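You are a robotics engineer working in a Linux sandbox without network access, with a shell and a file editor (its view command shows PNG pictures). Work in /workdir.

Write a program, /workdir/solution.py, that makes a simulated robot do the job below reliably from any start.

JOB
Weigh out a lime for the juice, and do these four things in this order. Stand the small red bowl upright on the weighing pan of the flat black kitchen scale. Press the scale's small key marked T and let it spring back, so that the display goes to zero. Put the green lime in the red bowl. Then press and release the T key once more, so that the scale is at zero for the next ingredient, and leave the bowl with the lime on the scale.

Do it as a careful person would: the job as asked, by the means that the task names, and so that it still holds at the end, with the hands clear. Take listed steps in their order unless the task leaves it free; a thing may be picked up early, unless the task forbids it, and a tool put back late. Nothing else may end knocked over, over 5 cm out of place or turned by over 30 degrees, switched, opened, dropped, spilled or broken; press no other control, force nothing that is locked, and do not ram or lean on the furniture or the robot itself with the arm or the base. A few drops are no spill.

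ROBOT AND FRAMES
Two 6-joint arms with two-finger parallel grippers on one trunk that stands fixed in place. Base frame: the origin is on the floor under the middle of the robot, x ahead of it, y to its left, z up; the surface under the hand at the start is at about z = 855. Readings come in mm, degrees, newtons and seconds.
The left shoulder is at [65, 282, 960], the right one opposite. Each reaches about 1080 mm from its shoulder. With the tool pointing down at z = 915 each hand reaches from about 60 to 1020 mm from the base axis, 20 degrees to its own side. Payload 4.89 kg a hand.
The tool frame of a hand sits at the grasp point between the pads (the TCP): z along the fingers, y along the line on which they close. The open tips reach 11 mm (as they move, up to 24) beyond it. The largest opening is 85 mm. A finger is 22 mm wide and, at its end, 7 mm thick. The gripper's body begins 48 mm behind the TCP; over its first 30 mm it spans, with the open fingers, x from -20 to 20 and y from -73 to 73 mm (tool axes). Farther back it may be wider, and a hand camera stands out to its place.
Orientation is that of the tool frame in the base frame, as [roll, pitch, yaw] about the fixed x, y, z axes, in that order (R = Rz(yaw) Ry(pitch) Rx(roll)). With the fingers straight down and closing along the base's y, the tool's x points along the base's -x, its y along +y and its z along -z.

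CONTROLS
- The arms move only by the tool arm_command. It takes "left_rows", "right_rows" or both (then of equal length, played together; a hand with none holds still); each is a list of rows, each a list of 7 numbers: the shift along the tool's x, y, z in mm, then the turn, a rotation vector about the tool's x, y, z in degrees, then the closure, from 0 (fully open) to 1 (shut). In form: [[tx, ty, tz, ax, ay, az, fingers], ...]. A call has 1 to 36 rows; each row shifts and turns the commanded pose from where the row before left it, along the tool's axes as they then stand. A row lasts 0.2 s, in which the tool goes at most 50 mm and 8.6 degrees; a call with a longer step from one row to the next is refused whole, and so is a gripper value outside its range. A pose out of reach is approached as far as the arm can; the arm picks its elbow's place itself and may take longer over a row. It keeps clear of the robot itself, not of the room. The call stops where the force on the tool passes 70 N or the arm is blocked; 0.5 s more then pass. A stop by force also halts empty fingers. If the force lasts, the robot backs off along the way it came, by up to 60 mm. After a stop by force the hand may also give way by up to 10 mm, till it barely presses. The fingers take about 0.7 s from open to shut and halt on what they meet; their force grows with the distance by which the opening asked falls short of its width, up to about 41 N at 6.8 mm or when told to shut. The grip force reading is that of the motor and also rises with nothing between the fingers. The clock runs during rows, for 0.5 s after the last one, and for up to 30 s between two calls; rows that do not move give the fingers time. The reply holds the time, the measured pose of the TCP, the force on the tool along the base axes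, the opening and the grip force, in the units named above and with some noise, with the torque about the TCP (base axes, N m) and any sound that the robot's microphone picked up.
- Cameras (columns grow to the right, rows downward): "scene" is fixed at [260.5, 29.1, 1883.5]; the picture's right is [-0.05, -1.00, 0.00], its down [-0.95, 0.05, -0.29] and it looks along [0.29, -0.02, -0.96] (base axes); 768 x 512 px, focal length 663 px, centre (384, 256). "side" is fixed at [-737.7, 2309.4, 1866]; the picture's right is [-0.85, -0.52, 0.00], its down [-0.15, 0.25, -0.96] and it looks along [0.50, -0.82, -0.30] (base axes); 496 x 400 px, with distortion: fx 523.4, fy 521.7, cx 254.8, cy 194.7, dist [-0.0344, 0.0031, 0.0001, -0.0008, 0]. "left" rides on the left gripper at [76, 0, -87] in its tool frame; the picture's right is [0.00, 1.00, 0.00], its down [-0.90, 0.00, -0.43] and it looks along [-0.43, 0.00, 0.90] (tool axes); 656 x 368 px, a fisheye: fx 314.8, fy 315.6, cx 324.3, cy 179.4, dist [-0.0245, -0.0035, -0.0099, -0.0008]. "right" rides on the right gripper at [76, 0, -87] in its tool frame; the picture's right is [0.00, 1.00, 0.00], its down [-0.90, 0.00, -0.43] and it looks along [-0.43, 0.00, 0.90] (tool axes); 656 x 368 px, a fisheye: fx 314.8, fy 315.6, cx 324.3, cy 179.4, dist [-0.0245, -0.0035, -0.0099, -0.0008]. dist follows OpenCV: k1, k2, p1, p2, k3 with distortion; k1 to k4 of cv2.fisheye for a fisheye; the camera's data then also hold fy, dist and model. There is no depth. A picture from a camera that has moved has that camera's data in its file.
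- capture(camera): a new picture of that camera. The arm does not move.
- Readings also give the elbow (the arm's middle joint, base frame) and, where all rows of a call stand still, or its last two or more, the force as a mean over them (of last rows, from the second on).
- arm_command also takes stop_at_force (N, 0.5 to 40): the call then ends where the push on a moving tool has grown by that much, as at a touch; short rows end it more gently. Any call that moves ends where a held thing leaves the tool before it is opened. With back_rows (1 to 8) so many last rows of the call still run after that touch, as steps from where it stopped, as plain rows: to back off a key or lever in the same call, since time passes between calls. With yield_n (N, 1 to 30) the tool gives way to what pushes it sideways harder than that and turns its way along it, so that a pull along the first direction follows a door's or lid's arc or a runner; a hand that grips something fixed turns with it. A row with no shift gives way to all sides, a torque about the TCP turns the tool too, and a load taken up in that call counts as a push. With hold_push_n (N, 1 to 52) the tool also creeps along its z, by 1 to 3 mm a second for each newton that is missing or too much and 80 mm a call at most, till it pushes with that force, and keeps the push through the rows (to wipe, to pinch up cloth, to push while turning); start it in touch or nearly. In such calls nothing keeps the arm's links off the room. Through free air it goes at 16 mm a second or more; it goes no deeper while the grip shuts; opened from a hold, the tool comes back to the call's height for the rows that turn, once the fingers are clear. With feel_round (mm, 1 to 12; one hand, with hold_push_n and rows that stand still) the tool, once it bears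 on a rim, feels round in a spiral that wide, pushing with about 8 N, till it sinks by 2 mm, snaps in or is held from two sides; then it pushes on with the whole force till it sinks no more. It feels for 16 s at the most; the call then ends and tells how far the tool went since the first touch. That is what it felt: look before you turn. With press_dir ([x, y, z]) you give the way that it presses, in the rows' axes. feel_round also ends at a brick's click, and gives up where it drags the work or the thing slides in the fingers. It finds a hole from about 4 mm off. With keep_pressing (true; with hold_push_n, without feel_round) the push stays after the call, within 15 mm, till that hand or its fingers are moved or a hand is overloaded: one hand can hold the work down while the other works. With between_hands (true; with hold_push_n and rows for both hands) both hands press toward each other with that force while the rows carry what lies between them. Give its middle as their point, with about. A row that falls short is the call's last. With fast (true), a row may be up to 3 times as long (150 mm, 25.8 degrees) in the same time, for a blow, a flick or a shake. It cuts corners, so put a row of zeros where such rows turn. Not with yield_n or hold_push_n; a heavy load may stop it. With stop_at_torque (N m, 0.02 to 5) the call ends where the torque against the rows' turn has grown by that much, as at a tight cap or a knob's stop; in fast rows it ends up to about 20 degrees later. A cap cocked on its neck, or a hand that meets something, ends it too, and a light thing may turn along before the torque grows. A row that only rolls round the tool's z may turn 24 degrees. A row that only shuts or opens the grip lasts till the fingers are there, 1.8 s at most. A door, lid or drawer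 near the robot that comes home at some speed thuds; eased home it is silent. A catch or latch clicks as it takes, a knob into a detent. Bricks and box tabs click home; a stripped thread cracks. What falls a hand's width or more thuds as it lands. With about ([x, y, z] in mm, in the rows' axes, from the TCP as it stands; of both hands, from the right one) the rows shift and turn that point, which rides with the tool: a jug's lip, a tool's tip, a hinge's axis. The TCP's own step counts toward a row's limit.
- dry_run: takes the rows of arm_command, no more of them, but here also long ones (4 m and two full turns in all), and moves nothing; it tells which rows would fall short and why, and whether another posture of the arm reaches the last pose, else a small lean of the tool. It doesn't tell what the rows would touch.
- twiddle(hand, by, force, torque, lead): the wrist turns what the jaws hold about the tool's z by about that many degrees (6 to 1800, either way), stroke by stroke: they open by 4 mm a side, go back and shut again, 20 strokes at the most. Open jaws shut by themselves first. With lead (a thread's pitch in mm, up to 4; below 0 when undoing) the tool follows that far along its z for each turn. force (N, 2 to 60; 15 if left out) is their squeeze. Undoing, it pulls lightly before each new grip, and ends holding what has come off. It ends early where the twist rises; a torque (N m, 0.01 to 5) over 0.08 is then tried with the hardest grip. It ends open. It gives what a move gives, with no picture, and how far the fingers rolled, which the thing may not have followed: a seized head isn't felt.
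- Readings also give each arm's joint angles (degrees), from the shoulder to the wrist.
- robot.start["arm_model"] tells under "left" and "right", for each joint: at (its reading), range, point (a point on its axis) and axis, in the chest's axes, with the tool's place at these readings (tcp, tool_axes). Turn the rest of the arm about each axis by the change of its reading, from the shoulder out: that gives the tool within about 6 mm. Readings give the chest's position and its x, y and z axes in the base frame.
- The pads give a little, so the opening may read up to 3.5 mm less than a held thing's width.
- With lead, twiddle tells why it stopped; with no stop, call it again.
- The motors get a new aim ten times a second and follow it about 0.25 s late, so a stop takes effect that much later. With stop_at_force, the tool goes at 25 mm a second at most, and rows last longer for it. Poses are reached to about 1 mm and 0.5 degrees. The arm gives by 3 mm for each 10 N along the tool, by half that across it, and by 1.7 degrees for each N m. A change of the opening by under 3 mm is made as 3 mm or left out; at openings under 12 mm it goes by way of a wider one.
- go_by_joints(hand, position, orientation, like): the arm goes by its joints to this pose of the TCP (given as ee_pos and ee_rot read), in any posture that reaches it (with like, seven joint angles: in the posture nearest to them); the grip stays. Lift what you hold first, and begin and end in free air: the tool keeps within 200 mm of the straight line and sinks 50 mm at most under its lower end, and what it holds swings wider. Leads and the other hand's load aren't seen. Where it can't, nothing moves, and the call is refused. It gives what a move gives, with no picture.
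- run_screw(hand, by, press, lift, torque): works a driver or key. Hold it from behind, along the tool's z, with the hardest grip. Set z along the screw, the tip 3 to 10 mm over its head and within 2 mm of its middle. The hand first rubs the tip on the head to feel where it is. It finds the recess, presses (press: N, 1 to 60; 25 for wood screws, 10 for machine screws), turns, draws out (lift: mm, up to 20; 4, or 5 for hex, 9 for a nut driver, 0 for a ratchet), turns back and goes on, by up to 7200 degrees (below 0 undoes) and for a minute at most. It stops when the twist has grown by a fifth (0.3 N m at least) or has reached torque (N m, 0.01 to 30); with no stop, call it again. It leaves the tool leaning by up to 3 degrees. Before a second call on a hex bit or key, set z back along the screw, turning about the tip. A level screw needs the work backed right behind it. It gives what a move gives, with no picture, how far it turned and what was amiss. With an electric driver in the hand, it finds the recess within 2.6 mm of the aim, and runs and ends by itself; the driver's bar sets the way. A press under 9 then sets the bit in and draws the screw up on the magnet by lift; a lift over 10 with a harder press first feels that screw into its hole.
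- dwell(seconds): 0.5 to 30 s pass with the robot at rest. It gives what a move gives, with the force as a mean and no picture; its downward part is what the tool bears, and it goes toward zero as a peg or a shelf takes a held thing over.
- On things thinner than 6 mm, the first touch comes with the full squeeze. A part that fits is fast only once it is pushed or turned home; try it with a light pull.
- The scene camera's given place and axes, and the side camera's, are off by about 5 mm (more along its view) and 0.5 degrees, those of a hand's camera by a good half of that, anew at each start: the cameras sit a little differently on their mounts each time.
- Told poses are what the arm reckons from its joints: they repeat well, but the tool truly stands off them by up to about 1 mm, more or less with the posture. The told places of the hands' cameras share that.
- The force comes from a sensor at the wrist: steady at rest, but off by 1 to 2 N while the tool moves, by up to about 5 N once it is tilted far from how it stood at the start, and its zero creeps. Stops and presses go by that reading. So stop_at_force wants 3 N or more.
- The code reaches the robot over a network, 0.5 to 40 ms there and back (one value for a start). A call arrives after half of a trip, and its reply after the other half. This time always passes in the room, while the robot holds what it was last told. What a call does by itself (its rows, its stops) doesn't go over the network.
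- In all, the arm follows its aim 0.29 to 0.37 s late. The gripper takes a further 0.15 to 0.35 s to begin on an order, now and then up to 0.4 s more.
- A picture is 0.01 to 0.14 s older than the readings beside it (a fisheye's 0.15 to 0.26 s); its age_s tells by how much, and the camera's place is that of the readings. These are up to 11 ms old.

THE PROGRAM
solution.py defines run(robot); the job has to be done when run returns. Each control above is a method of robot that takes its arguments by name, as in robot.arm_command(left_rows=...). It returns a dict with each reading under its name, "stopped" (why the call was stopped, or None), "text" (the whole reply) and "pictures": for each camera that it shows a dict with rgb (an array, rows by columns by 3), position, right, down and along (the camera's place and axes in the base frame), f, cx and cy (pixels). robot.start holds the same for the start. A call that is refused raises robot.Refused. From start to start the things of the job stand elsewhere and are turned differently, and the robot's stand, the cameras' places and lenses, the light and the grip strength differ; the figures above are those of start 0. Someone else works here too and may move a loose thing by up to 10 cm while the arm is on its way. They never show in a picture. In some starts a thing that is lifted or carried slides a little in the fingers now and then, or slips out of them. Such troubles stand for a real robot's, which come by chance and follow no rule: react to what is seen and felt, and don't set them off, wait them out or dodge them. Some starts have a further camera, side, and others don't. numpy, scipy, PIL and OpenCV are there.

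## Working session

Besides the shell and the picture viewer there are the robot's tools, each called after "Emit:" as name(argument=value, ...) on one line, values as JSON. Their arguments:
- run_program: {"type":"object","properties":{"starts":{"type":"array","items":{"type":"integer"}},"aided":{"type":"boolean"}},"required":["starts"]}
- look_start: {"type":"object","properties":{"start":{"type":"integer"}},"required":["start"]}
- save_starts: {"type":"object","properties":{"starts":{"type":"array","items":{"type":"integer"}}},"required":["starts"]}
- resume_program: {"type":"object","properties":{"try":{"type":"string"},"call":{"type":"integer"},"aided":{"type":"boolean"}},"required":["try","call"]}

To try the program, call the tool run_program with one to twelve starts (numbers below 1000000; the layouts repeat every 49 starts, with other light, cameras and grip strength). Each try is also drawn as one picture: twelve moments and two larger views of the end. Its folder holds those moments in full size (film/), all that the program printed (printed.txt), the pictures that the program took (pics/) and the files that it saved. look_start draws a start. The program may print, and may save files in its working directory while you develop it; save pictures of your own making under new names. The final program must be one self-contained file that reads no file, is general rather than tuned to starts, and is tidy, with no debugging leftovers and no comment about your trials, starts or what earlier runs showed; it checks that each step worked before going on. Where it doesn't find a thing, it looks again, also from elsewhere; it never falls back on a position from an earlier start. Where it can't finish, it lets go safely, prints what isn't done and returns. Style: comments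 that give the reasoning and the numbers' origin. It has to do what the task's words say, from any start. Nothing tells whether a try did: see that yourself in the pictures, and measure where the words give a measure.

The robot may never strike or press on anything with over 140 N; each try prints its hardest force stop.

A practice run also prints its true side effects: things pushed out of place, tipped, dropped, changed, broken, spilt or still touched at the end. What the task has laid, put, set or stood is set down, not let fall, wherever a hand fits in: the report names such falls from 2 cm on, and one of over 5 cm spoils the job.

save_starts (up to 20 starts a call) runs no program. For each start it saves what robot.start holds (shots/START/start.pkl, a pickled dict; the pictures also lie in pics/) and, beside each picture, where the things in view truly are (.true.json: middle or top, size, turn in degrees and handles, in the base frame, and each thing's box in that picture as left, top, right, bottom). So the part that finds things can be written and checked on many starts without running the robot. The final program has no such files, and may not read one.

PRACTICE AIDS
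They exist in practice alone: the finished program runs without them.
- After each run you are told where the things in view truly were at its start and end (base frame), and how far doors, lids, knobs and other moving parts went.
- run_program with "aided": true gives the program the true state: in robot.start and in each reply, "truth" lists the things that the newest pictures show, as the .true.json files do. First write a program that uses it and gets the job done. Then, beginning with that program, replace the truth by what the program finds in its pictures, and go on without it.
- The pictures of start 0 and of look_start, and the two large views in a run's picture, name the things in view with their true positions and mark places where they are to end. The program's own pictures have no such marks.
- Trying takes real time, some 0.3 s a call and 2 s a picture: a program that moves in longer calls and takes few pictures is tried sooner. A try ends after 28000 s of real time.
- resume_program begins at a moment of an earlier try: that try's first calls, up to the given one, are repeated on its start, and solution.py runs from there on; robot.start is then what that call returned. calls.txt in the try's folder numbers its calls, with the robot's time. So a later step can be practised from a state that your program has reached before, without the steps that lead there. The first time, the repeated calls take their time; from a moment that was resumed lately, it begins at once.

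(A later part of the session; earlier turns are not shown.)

```bash
cd /workdir; ls; wc -l src/*.py *.py
```

```text
common.py
fake.py
mont.py
ov.py
ov2.py
pics
runs
shots
sim.py
solution.py
src
start0
summ.py
t1.py
t2.py
t3.py
t_ik.py
v
   267 src/a_geo.py
   206 src/b_motion.py
   412 src/d_job.py
    41 src/x_explore.py
    40 src/x_explore2.py
    51 src/x_stub.py
    49 common.py
    34 fake.py
    12 mont.py
    13 ov.py
    34 ov2.py
    12 sim.py
   936 solution.py
    14 summ.py
    16 t1.py
    34 t2.py
    19 t3.py
     9 t_ik.py
  2199 total
```

```bash
cd /workdir; cat src/a_geo.py
```

```text
import itertools
import math

import cv2
import numpy as np
from scipy import ndimage
from scipy.optimize import least_squares, minimize
from scipy.spatial.transform import Rotation

COUNTER_Z = 855.0
UP = np.array([0.0, 0.0, 1.0])
BOWL_WALL = np.array([(0, 2.0), (23, 2.0), (39.5, 14.5), (48.5, 30.0)])


# ---------------------------------------------------------------------------
# Poses. A pose is a 4 x 4 matrix; most helpers also take stacks of them.
# ---------------------------------------------------------------------------

def unit(v):
    v = np.asarray(v, float)
    return v / (np.linalg.norm(v, axis=-1, keepdims=True) + 1e-12)


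def make_pose(rot, pos):
    rot, pos = np.asarray(rot, float), np.asarray(pos, float)
    pose = np.zeros(np.broadcast_shapes(rot.shape[:-2], pos.shape[:-1]) + (4, 4))
    pose[..., :3, :3], pose[..., :3, 3], pose[..., 3, 3] = rot, pos, 1.0
    return pose


def turn(axis, degrees):
    vector = np.radians(np.asarray(degrees, float))[..., None] * unit(axis)
    flat = Rotation.from_rotvec(vector.reshape(-1, 3)).as_matrix()
    return flat.reshape(vector.shape[:-1] + (3, 3))


def flat_pose(x, y, yaw, z=0.0):
    return make_pose(turn(UP, yaw), np.stack(np.broadcast_arrays(x, y, z), -1))


def apply(pose, points):
    return np.asarray(points, float) @ np.swapaxes(pose[..., :3, :3], -1, -2) + (
        pose[..., None, :3, 3] if pose.ndim > 2 else pose[:3, 3])


def shifted(pose, vector):
    return make_pose(pose[..., :3, :3], pose[..., :3, 3] + vector)


def tool_rotation(heading, lean, roll):
    """Fingers down, leaning by `lean` toward `heading`, rolled about their own axis.

    With no roll the hand camera is on the side that faces away from the heading.
    """
    return turn(UP, heading) @ turn([0, 1, 0], 180.0 - np.asarray(lean, float)) @ turn(UP, roll)


def camera_pose(picture):
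    return make_pose(Rotation.from_matrix(np.stack([picture[k] for k in ("right", "down", "along")], -1))
                     .as_matrix(), picture["position"])


def between(a, b, step_mm, step_deg):
    """Poses along the straight way from a (left out) to b."""
    vector = Rotation.from_matrix(a[:3, :3].T @ b[:3, :3]).as_rotvec()
    shift = b[:3, 3] - a[:3, 3]
    count = max(1, math.ceil(max(np.linalg.norm(shift) / step_mm,
                                 math.degrees(np.linalg.norm(vector)) / step_deg)))
    part = np.arange(1, count + 1)[:, None] / count
    return make_pose(a[:3, :3] @ Rotation.from_rotvec(part * vector).as_matrix(),
                     a[:3, 3] + part * shift)


def pose_gap(a, b):
    """How far the hand's outermost parts (some 200 mm from the TCP) travel from a to b."""
    cosine = ((a[..., :3, :3] * b[..., :3, :3]).sum((-1, -2)) - 1) / 2
    return (np.linalg.norm(a[..., :3, 3] - b[..., :3, 3], axis=-1)
            + 200.0 * np.arccos(np.clip(cosine, -1, 1)))


# ---------------------------------------------------------------------------
# The robot's shape, as balls (x, y, z, radius)
# ---------------------------------------------------------------------------

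def tip_reach(width):
    """How far the finger tips stand beyond the TCP: 11 mm open, 24 mm shut.

    Each finger swings on a link of 57 mm that stands out by 40 degrees when open.
    """
    sine = math.sin(math.radians(40)) - (85.0 - width) / 114.0
    return 11.0 + 57.0 * (math.sqrt(1 - sine ** 2) - math.cos(math.radians(40)))


def finger_balls(width):
    """Both fingers with their linkage, in the tool frame; the first 16 balls are the pads."""
    tip, half = tip_reach(width), width / 2
    swing = math.radians(40) - math.asin(math.sin(math.radians(40)) - (85.0 - width) / 114.0)
    knuckle = np.array([30.6 + 31.7 * math.cos(swing - 0.12), -83.5 + 31.7 * math.sin(swing - 0.12)])
    outer, inner, root = np.array([half + 25, tip - 51]), np.array([half + 8, tip - 44]), np.array([13, -77])
    pads = [(x, side * (half + 3.5), tip - z, 4.0)
            for z in (3.5, 12, 21, 30) for x in (-7.5, 7.5) for side in (-1, 1)]
    links = []
    for side in (-1, 1):
        for y, z in np.linspace(knuckle, outer, 4):
            links += [(x, side * y, z, 9.0) for x in (-6, 6)]
        for y, z in np.linspace(root, inner, 3)[1:]:
            links += [(x, side * y, z, 9.0) for x in (-12, 12)]
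        links += [(0, side * (half + 9), tip - 34, 9.0), (0, side * 36, -84, 16.0)]
    return np.array(pads + links)


# Wrist flange, gripper housing, the block on its back, and the camera on its bracket.
HOUSING_BALLS = np.array(
    [(0, 0, z, 40.0) for z in (-200, -180, -160, -140, -122)]
    + [(x, y, -105, 16.0) for x in (-16, 16) for y in (-16, 16)]
    + [(0, y, -80, 18.0) for y in (-15, 15)]
    + [(-49, y, z, 7.0) for y in (-13, 13) for z in (-109, -84)]
    + [(48, 0, -115, 8.0), (62, 0, -109, 8.0)]
    + [(83 + x, y, -98 + z, 8.0) for y in (-7, 7) for x, z in ((11, -4), (4, 11), (-11, 4), (-4, -11))])


class ArmShape:
    """Kinematics of one arm in the posture of the start: elbow up, wrist not flipped.

    Joint angles are in radians and leave out the model's unused third joint.
    """

    def __init__(self, model, chest):
        points, axes = np.array(model["point"]), np.array(model["axis"])

        def across(v):
            return np.linalg.norm(v - axes[1] * (v @ axes[1]))

        self.base = points[0] + chest
        self.sense = np.sign(axes[0][2])
        self.offsets = (points - points[0]) @ axes[1]
        self.upper, self.fore = across(points[3] - points[1]), across(points[4] - points[3])
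        self.wrist = abs((points[6] - points[5]) @ axes[5])
        self.tool = abs((model["tcp"] - points[5]) @ axes[6])
        limits = np.delete(np.array(model["range"]), 2, 0) + [3.0, -3.0]
        # Stay off the stretched elbow and the flat wrist, where the joints would race.
        limits[2, 0], limits[4] = 10.0, (14.0, 166.0)
        self.limits = np.radians(limits)

    def joints(self, poses):
        """The angles for tool poses; out of reach, the elbow's is below its limit."""
        z = poses[..., :3, 2]
        reach = poses[..., :3, 3] - self.tool * z - self.base
        ratio = self.offsets[5] / np.hypot(reach[..., 0], reach[..., 1])
        heading = np.arctan2(reach[..., 1], reach[..., 0]) - np.arcsin(np.clip(ratio, -1, 1))
        ahead = np.stack([np.cos(heading), np.sin(heading), 0 * heading], -1)
        side = np.cross(UP, ahead)
        link = unit(np.cross(z, side))
        reach = reach - self.wrist * link
        out, high = (reach * ahead).sum(-1), reach[..., 2]
        cosine = (out ** 2 + high ** 2 - self.upper ** 2 - self.fore ** 2) / (2 * self.upper * self.fore)
        bend = np.arccos(np.clip(cosine, -1, 1))
        lift = np.arctan2(out, high) - np.arctan2(self.fore * np.sin(bend),
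                                                  self.upper + self.fore * np.cos(bend))
        slope = np.arctan2(-link[..., 2], (link * ahead).sum(-1))
        back = -poses[..., :3, 0]
        roll = np.arctan2((np.cross(link, back) * z).sum(-1), (link * back).sum(-1))
        return np.stack([self.sense * heading, lift, bend, lift + bend - slope,
                         np.arccos(np.clip(self.sense * (z * side).sum(-1), -1, 1)), self.sense * roll], -1)

    def place(self, joints):
        """The tool's pose, the links' balls, and the room in mm that the arm has from itself.

        A degree left to a joint's limit counts as 4 mm of that room.
        """
        heading, lift, bend, nod, yaw, roll = np.moveaxis(joints, -1, 0)[..., None]
        ahead = np.concatenate([np.cos(heading), self.sense * np.sin(heading), 0 * heading], -1)
        side = np.cross(UP, ahead)
        inner, outer = self.offsets[1] * side, self.offsets[3] * side
        elbow = self.base + self.upper * (np.sin(lift) * ahead + np.cos(lift) * UP)
        fore_end = elbow + self.fore * (np.sin(lift + bend) * ahead + np.cos(lift + bend) * UP)
        wrist2 = fore_end + self.offsets[5] * side
        link = np.cos(lift + bend - nod) * ahead - np.sin(lift + bend - nod) * UP
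        wrist3 = wrist2 + self.wrist * link
        z = self.sense * np.cos(yaw) * side + np.sin(yaw) * np.cross(side, link)
        x = -np.cos(roll) * link - self.sense * np.sin(roll) * np.cross(z, link)
        pose = make_pose(np.stack([x, np.cross(z, x), z], -1), wrist3 + self.tool * z)

        # Start, end, radius and number of balls of each link, as they look in the pictures.
        tubes = [(self.base + inner, elbow + inner, 62, 6), (elbow + inner / 2, elbow + outer, 62, 2),
                 (elbow + outer, fore_end + outer, 46, 12), (fore_end + outer - 0.2 * inner, wrist2, 42, 6),
                 (wrist2 - 26 * link, wrist3, 42, 6), (wrist3 - 26 * z, wrist3 + 20 * z, 42, 3)]
        centres = np.concatenate([a[..., None, :] + (b - a)[..., None, :] * np.linspace(0, 1, count)[:, None]
                                  for a, b, _, count in tubes], -2)
        radii = np.concatenate([[radius] * count for _, _, radius, count in tubes])

        room = 4 * np.degrees(np.minimum(joints - self.limits[:, 0], self.limits[:, 1] - joints).min(-1))
        # With the wrist above the shoulder's axis, the arm's heading would be undecided.
        room = np.minimum(room, ((wrist3 - self.base) * ahead).sum(-1) - 110)
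        hand = apply(pose, [(0, 0, -150), (0, 0, -70), (0, 0, 0), (62, 0, -100)])
        shoulder = self.base + 0 * inner
        for a, b, radius in ((shoulder + inner, elbow + inner, 62), (elbow + outer, fore_end + outer, 42),
                             (shoulder - 160 * UP, shoulder + 20 * UP, 70)):
            span, offset = (b - a)[..., None, :], hand - a[..., None, :]
            part = np.clip((offset * span).sum(-1, keepdims=True) / (span ** 2).sum(-1, keepdims=True), 0, 1)
            room = np.minimum(room, np.linalg.norm(offset - part * span, axis=-1).min(-1) - radius - 45)
        return pose, centres, radii, room


# ---------------------------------------------------------------------------
# Obstacles: signed distance of points from simple solids
# ---------------------------------------------------------------------------

class Box:
    def __init__(self, pose, low, high):
        self.pose = pose
        self.middle, self.half = np.add(high, low) / 2, np.subtract(high, low) / 2

    def distance(self, points):
        over = np.abs((points - self.pose[:3, 3]) @ self.pose[:3, :3] - self.middle) - self.half
        x, y, z = over[..., 0], over[..., 1], over[..., 2]
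        outside = np.sqrt(np.maximum(x, 0) ** 2 + np.maximum(y, 0) ** 2 + np.maximum(z, 0) ** 2)
        return outside + np.minimum(np.maximum(np.maximum(x, y), z), 0)


class Post:
    """An upright cylinder; heights count from the counter."""

    def __init__(self, xy, radius, low, high):
        self.xy, self.radius = np.array(xy[:2], float), radius
        self.middle, self.half = COUNTER_Z + (low + high) / 2, (high - low) / 2

    def distance(self, points):
        out = np.hypot(points[..., 0] - self.xy[0], points[..., 1] - self.xy[1]) - self.radius
        over = np.abs(points[..., 2] - self.middle) - self.half
        return np.hypot(np.maximum(out, 0), np.maximum(over, 0)) + np.minimum(np.maximum(out, over), 0)


class Balls:
    def __init__(self, centres, radii):
        self.centres, self.radii = np.asarray(centres, float), np.asarray(radii, float)

    def distance(self, points):
        square = ((points ** 2).sum(-1)[..., None] + (self.centres ** 2).sum(-1)
                  - 2 * points @ self.centres.T)
        return (np.sqrt(np.maximum(square, 0)) - self.radii).min(-1)


class Dish:
    """The bowl as a shell of 3 mm, so that fingers can straddle its wall."""

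    def __init__(self, pose):
        self.pose = pose

    def distance(self, points):
        local = (points - self.pose[:3, 3]) @ self.pose[:3, :3]
        out, high = np.hypot(local[..., 0], local[..., 1]), local[..., 2]
        gaps = []
        for (r, z), (dr, dz) in zip(BOWL_WALL, np.diff(BOWL_WALL, axis=0)):
            part = np.clip(((out - r) * dr + (high - z) * dz) / (dr ** 2 + dz ** 2), 0, 1)
            gaps.append(np.hypot(out - r - part * dr, high - z - part * dz))
        return np.min(gaps, 0) - 1.5


class Eased:
    """A solid that may be approached more closely than the others."""

    def __init__(self, solid, by):
        self.solid, self.by = solid, by

    def distance(self, points):
        return self.solid.distance(points) + self.by
```

```bash
cd /workdir; cat src/b_motion.py; cat src/x_stub.py
```

```text
# ---------------------------------------------------------------------------
# Free ways
# ---------------------------------------------------------------------------

# Millimetres that the hand travels for one radian of each joint, roughly.
JOINT_LEVERS = np.array([600.0, 600.0, 450.0, 260.0, 240.0, 110.0])


class Body:
    """An arm with its hand at one opening, and the balls of what it carries (tool frame)."""

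    def __init__(self, shape, width, load=()):
        self.shape = shape
        self.local = np.vstack([finger_balls(np.clip(width, 0, 85)), HOUSING_BALLS, *load])

    def balls(self, joints):
        pose, centres, radii, room = self.shape.place(joints)
        return (pose, np.concatenate([apply(pose, self.local[:, :3]), centres], -2),
                np.concatenate([self.local[:, 3], radii]), room)

    def gap(self, joints, solids):
        """The least free distance in mm from the solids and from the arm's own limits."""
        _, centres, radii, room = self.balls(joints)
        return np.min([room] + [(solid.distance(centres) - radii).min(-1) for solid in solids], 0)

    def gap_at(self, poses, solids):
        return self.gap(self.shape.joints(poses), solids)

    def crowding(self, joints, solids, extra):
        """What a millimetre of way costs at each of the postures, and how that changes with them."""
        def cost(gap):
            # Steep near contact, so that the narrowest place decides; gentle far out.
            inside = np.minimum(gap, 0) / 6
            near, far = 300 * np.exp(-np.maximum(gap, 0) / 6), 3 * np.exp(-np.maximum(gap, -30) / 25)
            return near * (1 - inside + inside ** 2 / 2) + far, -near / 6 * (1 - inside) - far / 25

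        nudge = 1e-4
        poses, centres, radii, room = self.balls(joints + nudge * np.eye(7, 6, -1)[:, None])
        plain = cost(room)[0] + (extra(poses) if extra else 0)
        total, push = plain[0].copy(), np.zeros_like(centres[0])
        for solid in solids:
            gaps = solid.distance(centres[0]) - radii
            least = gaps.min(1)
            share = np.exp((least[:, None] - gaps) / 1.5)
            value, slope = cost(least - 1.5 * np.log(share.sum(1)))
            total += value
            weight = share * (slope / share.sum(1))[:, None]
            active = weight < -2e-4
            if active.any():
                probes = solid.distance(centres[0][active] + 0.1 * np.eye(4, 3, -1)[:, None])
                push[active] += weight[active][:, None] * (probes[1:] - probes[0]).T / 0.1
        change = plain[1:] - plain[0] + ((centres[1:] - centres[0]) * push).sum((-1, -2))
        return total, change.T / nudge

    def relax(self, guess, solids, extra=None):
        """Bends a guessed row of postures away from the solids while keeping it short."""
        way = resample(guess, 8.0)
        tight = 1 + 3 * (self.gap(way, solids) < 25)
        effort = np.concatenate([[0], np.cumsum(way_steps(way) * (tight[1:] + tight[:-1]) / 2)])
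        count = int(np.clip(effort[-1] / 50, 10, 70))
        ticks = np.linspace(0, effort[-1], count)
        way = np.stack([np.interp(ticks, effort, column) for column in way.T], -1)
        spacing = np.maximum(way_steps(way), 2.0)
        # Sine waves leave both ends in place, and bend long stretches as readily as short ones.
        orders = np.arange(1, min(count - 1, 32))
        waves = np.sin(np.pi * np.linspace(0, 1, count)[:, None] * orders) / orders

        def bent(values):
            return way + waves @ values.reshape(-1, 6) / JOINT_LEVERS

        def objective(values):
            postures = bent(values)
            crowd, slope = self.crowding(postures, solids, extra)
            steps = np.diff(postures, axis=0) * JOINT_LEVERS
            # Equal to a step's length at the first spacing; hurrying past a solid gains nothing.
            length = (spacing + (steps ** 2).sum(1) / spacing) / 2
            price = 1 + (crowd[1:] + crowd[:-1]) / 2
            pull = (price / spacing)[:, None] * steps
            gradient = slope / JOINT_LEVERS * np.convolve(length, [0.5, 0.5])[:, None]
            gradient[1:] += pull
            gradient[:-1] -= pull
            total = price @ length
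            return 1e3 * math.log(total), 1e3 * (waves.T @ gradient).ravel() / total

        best = minimize(objective, np.zeros(6 * len(orders)), jac=True, method="L-BFGS-B",
                        options={"maxiter": 120, "maxfun": 160, "ftol": 3e-6, "maxcor": 25})
        return bent(best.x)

    def find_way(self, start, goal, solids, outward, extra=None):
        """The roomiest way found between two postures, and its least gap.

        Each guess first draws back along `outward`, out from among the things, and crosses there.
        """
        ends = np.stack([start, goal])
        wanted = min(self.gap(ends, solids).min() - 2, 16)
        straight = resample(ends, 8.0)
        if extra is None and self.gap(straight, solids).min() > max(wanted, min(wanted + 14, 30)):
            return straight, wanted
        guesses, part = [], np.linspace(0, 1, 13)
        for back, rise, swing in itertools.product((60, 140, 220, 300), (20, 130), (0, -70, 70)):
            legs = []
            for end in ends:
                pose = self.shape.place(end)[0]
                drawn = make_pose(turn(UP, swing * part ** 3) @ pose[:3, :3],
                                  pose[:3, 3] + part[:, None] * (back * outward + rise * UP))
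                joints = self.shape.joints(drawn)
                joints[0] = end
                usable = ((self.shape.place(joints[1:])[3] > 0)
                          & (np.abs(np.diff(joints, axis=0)).max(1) < 1.0))
                legs.append(joints[:1 + int(np.cumprod(usable).sum())])
            guesses.append(resample(np.vstack([legs[0], legs[1][::-1]]), 20.0))
        guesses.append(resample(ends, 20.0))
        guesses.sort(key=lambda guess: (3 + np.maximum(10 - self.gap(guess, solids), 0)
                                        + (0.3 * extra(self.shape.place(guess)[0]) if extra else 0)).sum())
        best = None, -math.inf
        for guess in guesses[:2] + guesses[3:10:3]:
            for _ in range(2):
                guess = resample(self.relax(guess, solids, extra), 4.0)
                gap = self.gap(guess, solids).min()
                if gap > best[1]:
                    best = guess, gap
                if gap > wanted:
                    return best
            if best[1] > max(8, 0.7 * wanted):
                break
        return best


def way_steps(way):
    return np.linalg.norm(np.diff(way, axis=0) * JOINT_LEVERS, axis=1)


def resample(way, step):
    length = np.concatenate([[0], np.cumsum(way_steps(way) + 1e-9)])
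    ticks = np.linspace(0, length[-1], max(3, math.ceil(length[-1] / step) + 1))
    return np.stack([np.interp(ticks, length, column) for column in way.T], -1)


# ---------------------------------------------------------------------------
# Driving one hand
# ---------------------------------------------------------------------------

class Hand:
    def __init__(self, robot, side):
        self.robot, self.side = robot, side
        self.shape = ArmShape(robot.start["arm_model"][side], np.array(robot.start["chest position"]))
        self.load = []
        self.read(robot.start)
        self.closure = float(np.clip(1 - self.width / 85, 0, 1))
        self.mount = np.linalg.inv(self.pose) @ camera_pose(robot.start["pictures"][side])

    def read(self, reply):
        angles = reply[self.side + "_ee_rot"]
        self.pose = make_pose(Rotation.from_euler("xyz", angles, degrees=True).as_matrix(),
                              reply[self.side + "_ee_pos"])
        self.joints = self.shape.joints(self.pose)
        self.width = float(reply[self.side + "_grip_width"])
        self.stopped = reply.get("stopped")

    def body(self, width=None):
        return Body(self.shape, self.width if width is None else width, self.load)

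    def send(self, poses, **options):
        """One call whose rows lead through the given poses."""
        rows, last = [], self.pose
        for pose in poses:
            step = np.linalg.inv(last) @ pose
            vector = Rotation.from_matrix(step[:3, :3]).as_rotvec(degrees=True)
            rows.append([*map(float, step[:3, 3]), *map(float, vector), self.closure])
            last = pose
        self.read(self.robot.arm_command(**{self.side + "_rows": rows}, **options))

    def set_opening(self, width):
        self.closure = float(np.clip(1 - width / 85, 0, 1))
        self.send([self.pose] * 3)

    def slide(self, goal, step=8.0, **options):
        """A short straight move."""
        self.send(between(self.pose, goal, max(step, pose_gap(self.pose, goal) / 35), step / 2), **options)

    def follow(self, way, solids):
        """Runs through a row of postures, slower where it is tight. False if it was stopped."""
        way = resample(way, 2.0)
        poses, gaps = self.shape.place(way)[0], self.body().gap(way, solids)
        shift = np.linalg.norm(np.diff(poses[:, :3, 3], axis=0), axis=1)
        swing = pose_gap(poses[:-1], poses[1:]) - shift
        # One measure for shift and turn: 42 of it in a row stay under both limits of a row.
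        length = np.maximum.reduce([shift, 1.7 * swing, 0.6 * way_steps(way)]) + 1e-6
        # The motors lag and so cut corners; rows hardly longer than the gap keep that harmless.
        speed = np.clip(1.2 * gaps, 8.0, 30.0 if self.load else 42.0)
        speed[[0, -1]] = 4.0
        for k in [*range(len(length)), *reversed(range(len(length)))]:
            speed[k:k + 2] = np.minimum(speed[k:k + 2], math.sqrt(speed[k:k + 2].min() ** 2 + 16.0 * length[k]))
        clock = np.concatenate([[0], np.cumsum(2 * length / (speed[1:] + speed[:-1]))])
        ticks = np.linspace(0, clock[-1], max(2, math.ceil(clock[-1])) + 1)[1:]
        stops = np.round(np.interp(ticks, clock, np.arange(len(way)))).astype(int)
        # Where the gap is small, a touch ends the call at a few newtons.
        tight = ndimage.maximum_filter1d(gaps[stops] < 12, 5)
        for stretch in np.split(np.arange(len(stops)), np.flatnonzero(np.diff(tight)) + 1):
            for part in np.array_split(stretch, math.ceil(len(stretch) / 36)):
                self.send(poses[stops[part]], **({"stop_at_force": 12.0} if tight[part[0]] else {}))
                if self.stopped or pose_gap(self.pose, poses[stops[part[-1]]]) > 12:
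                    return False
        return True

import pickle
def thing_solids(name, pose):
    at = lambda x, y: apply(pose, [x, y, 0])
    xy = pose[:3, 3]
    if name == "blender":
        return [Post(xy, 86, 0, 80), Post(xy, 81, 0, 120), Post(xy, 75, 0, 410), Post(at(-90, 0), 27, 45, 105), Post(at(16, -98), 25, 200, 370)]
    if name == "holder":
        return [Post(xy, 37, 0, 210), Post(xy, 60, 205, 315)]
    if name == "brush":
        return [Post(xy, 22, 0, 120)]
    if name == "juicer":
        return [Post(xy, 103, 0, 430), Post(xy, 118, 50, 95)]
    if name == "lime":
        return [Eased(Balls([xy], [21]), 6)]
    if name == "scale":
        return [Eased(Box(pose, [-128, -85, 0], [92, 85, 19]), 8)]
    if name == "bowl":
        return [Eased(Dish(pose), 12)]

class Kitchen:
    def __init__(self, robot):
        self.robot = robot; self.poses = {}; self.frame = None; self.views = []; self.T={}; self.low=[]
        self.add(robot.start, None)
        p=self.T['kitchen scale pan']; K=self.K=flat_pose(p['top'][0],p['top'][1],p['yaw']+90,855)
        self.frame=K@flat_pose(-150,0,0)
    def add(self, reply, hand):
        tr=reply['truth']; tr=tr['things'] if isinstance(tr,dict) else tr
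        for t in tr: self.T[t['name']]=t
        if hand:
            self.views.append(dict(pic=reply['pictures'][hand.side],side=hand.side,tool=hand.pose.copy(),width=hand.width,truth=tr,held=bool(hand.load),joints={h.side:h.joints for h in self.hands}))
            pickle.dump(self.views,open('views.pkl','wb'))
            K=self.K
            for n,x,y,a in (('blender',67,445,10),('holder',74,720,0),('brush',192,565,0),('juicer',95,897,0)): self.poses[n]=K@flat_pose(x,y,a)
            p=self.T['kitchen scale pan']; self.poses['scale']=flat_pose(p['top'][0],p['top'][1],p['yaw']+90,855)
            b=self.T.get('dip bowl')
            if b: self.poses['bowl']=flat_pose(*b['centre'][:2],0,b['foot_top_z'][0])
            b=self.T.get('lime')
            if b: self.poses['lime']=make_pose(np.eye(3),b['centre'])
            self.low=[Eased(Box(K,[-138,162,0],[-66,278,33]),6)]
            print('   see',hand.side,[(n,self.T[n]['centre'],self.T[n]['tilt']) for n in ('dip bowl','lime') if n in self.T])
    def solids(self, without=(), surveyed=True):
        F=self.frame
        S=[Eased(Box(F,[0,-3000,-900],[900,3000,0]),8)]
        if not surveyed: return S+[Box(F,[10,-3000,0],[900,3000,1500])]
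        right=(np.linalg.inv(F)@self.poses['scale'])[1,3]-110; left=(np.linalg.inv(F)@self.poses['juicer'])[1,3]+125
        S+=[Eased(Box(F,[445,-3000,0],[900,3000,1500]),10),Box(F,[400,-3000,120],[900,3000,1500]),Box(F,[125,-3000,470],[900,3000,1500]),Box(F,[88,-3000,515],[900,3000,1500]),
            Box(F,[125,-3000,0],[900,right,1500]),Box(F,[88,-3000,345],[900,right,1500]),Box(F,[88,left,0],[900,3000,1500])]
        for n,p in self.poses.items():
            if n not in without: S+=thing_solids(n,p)
        return S+self.low
```

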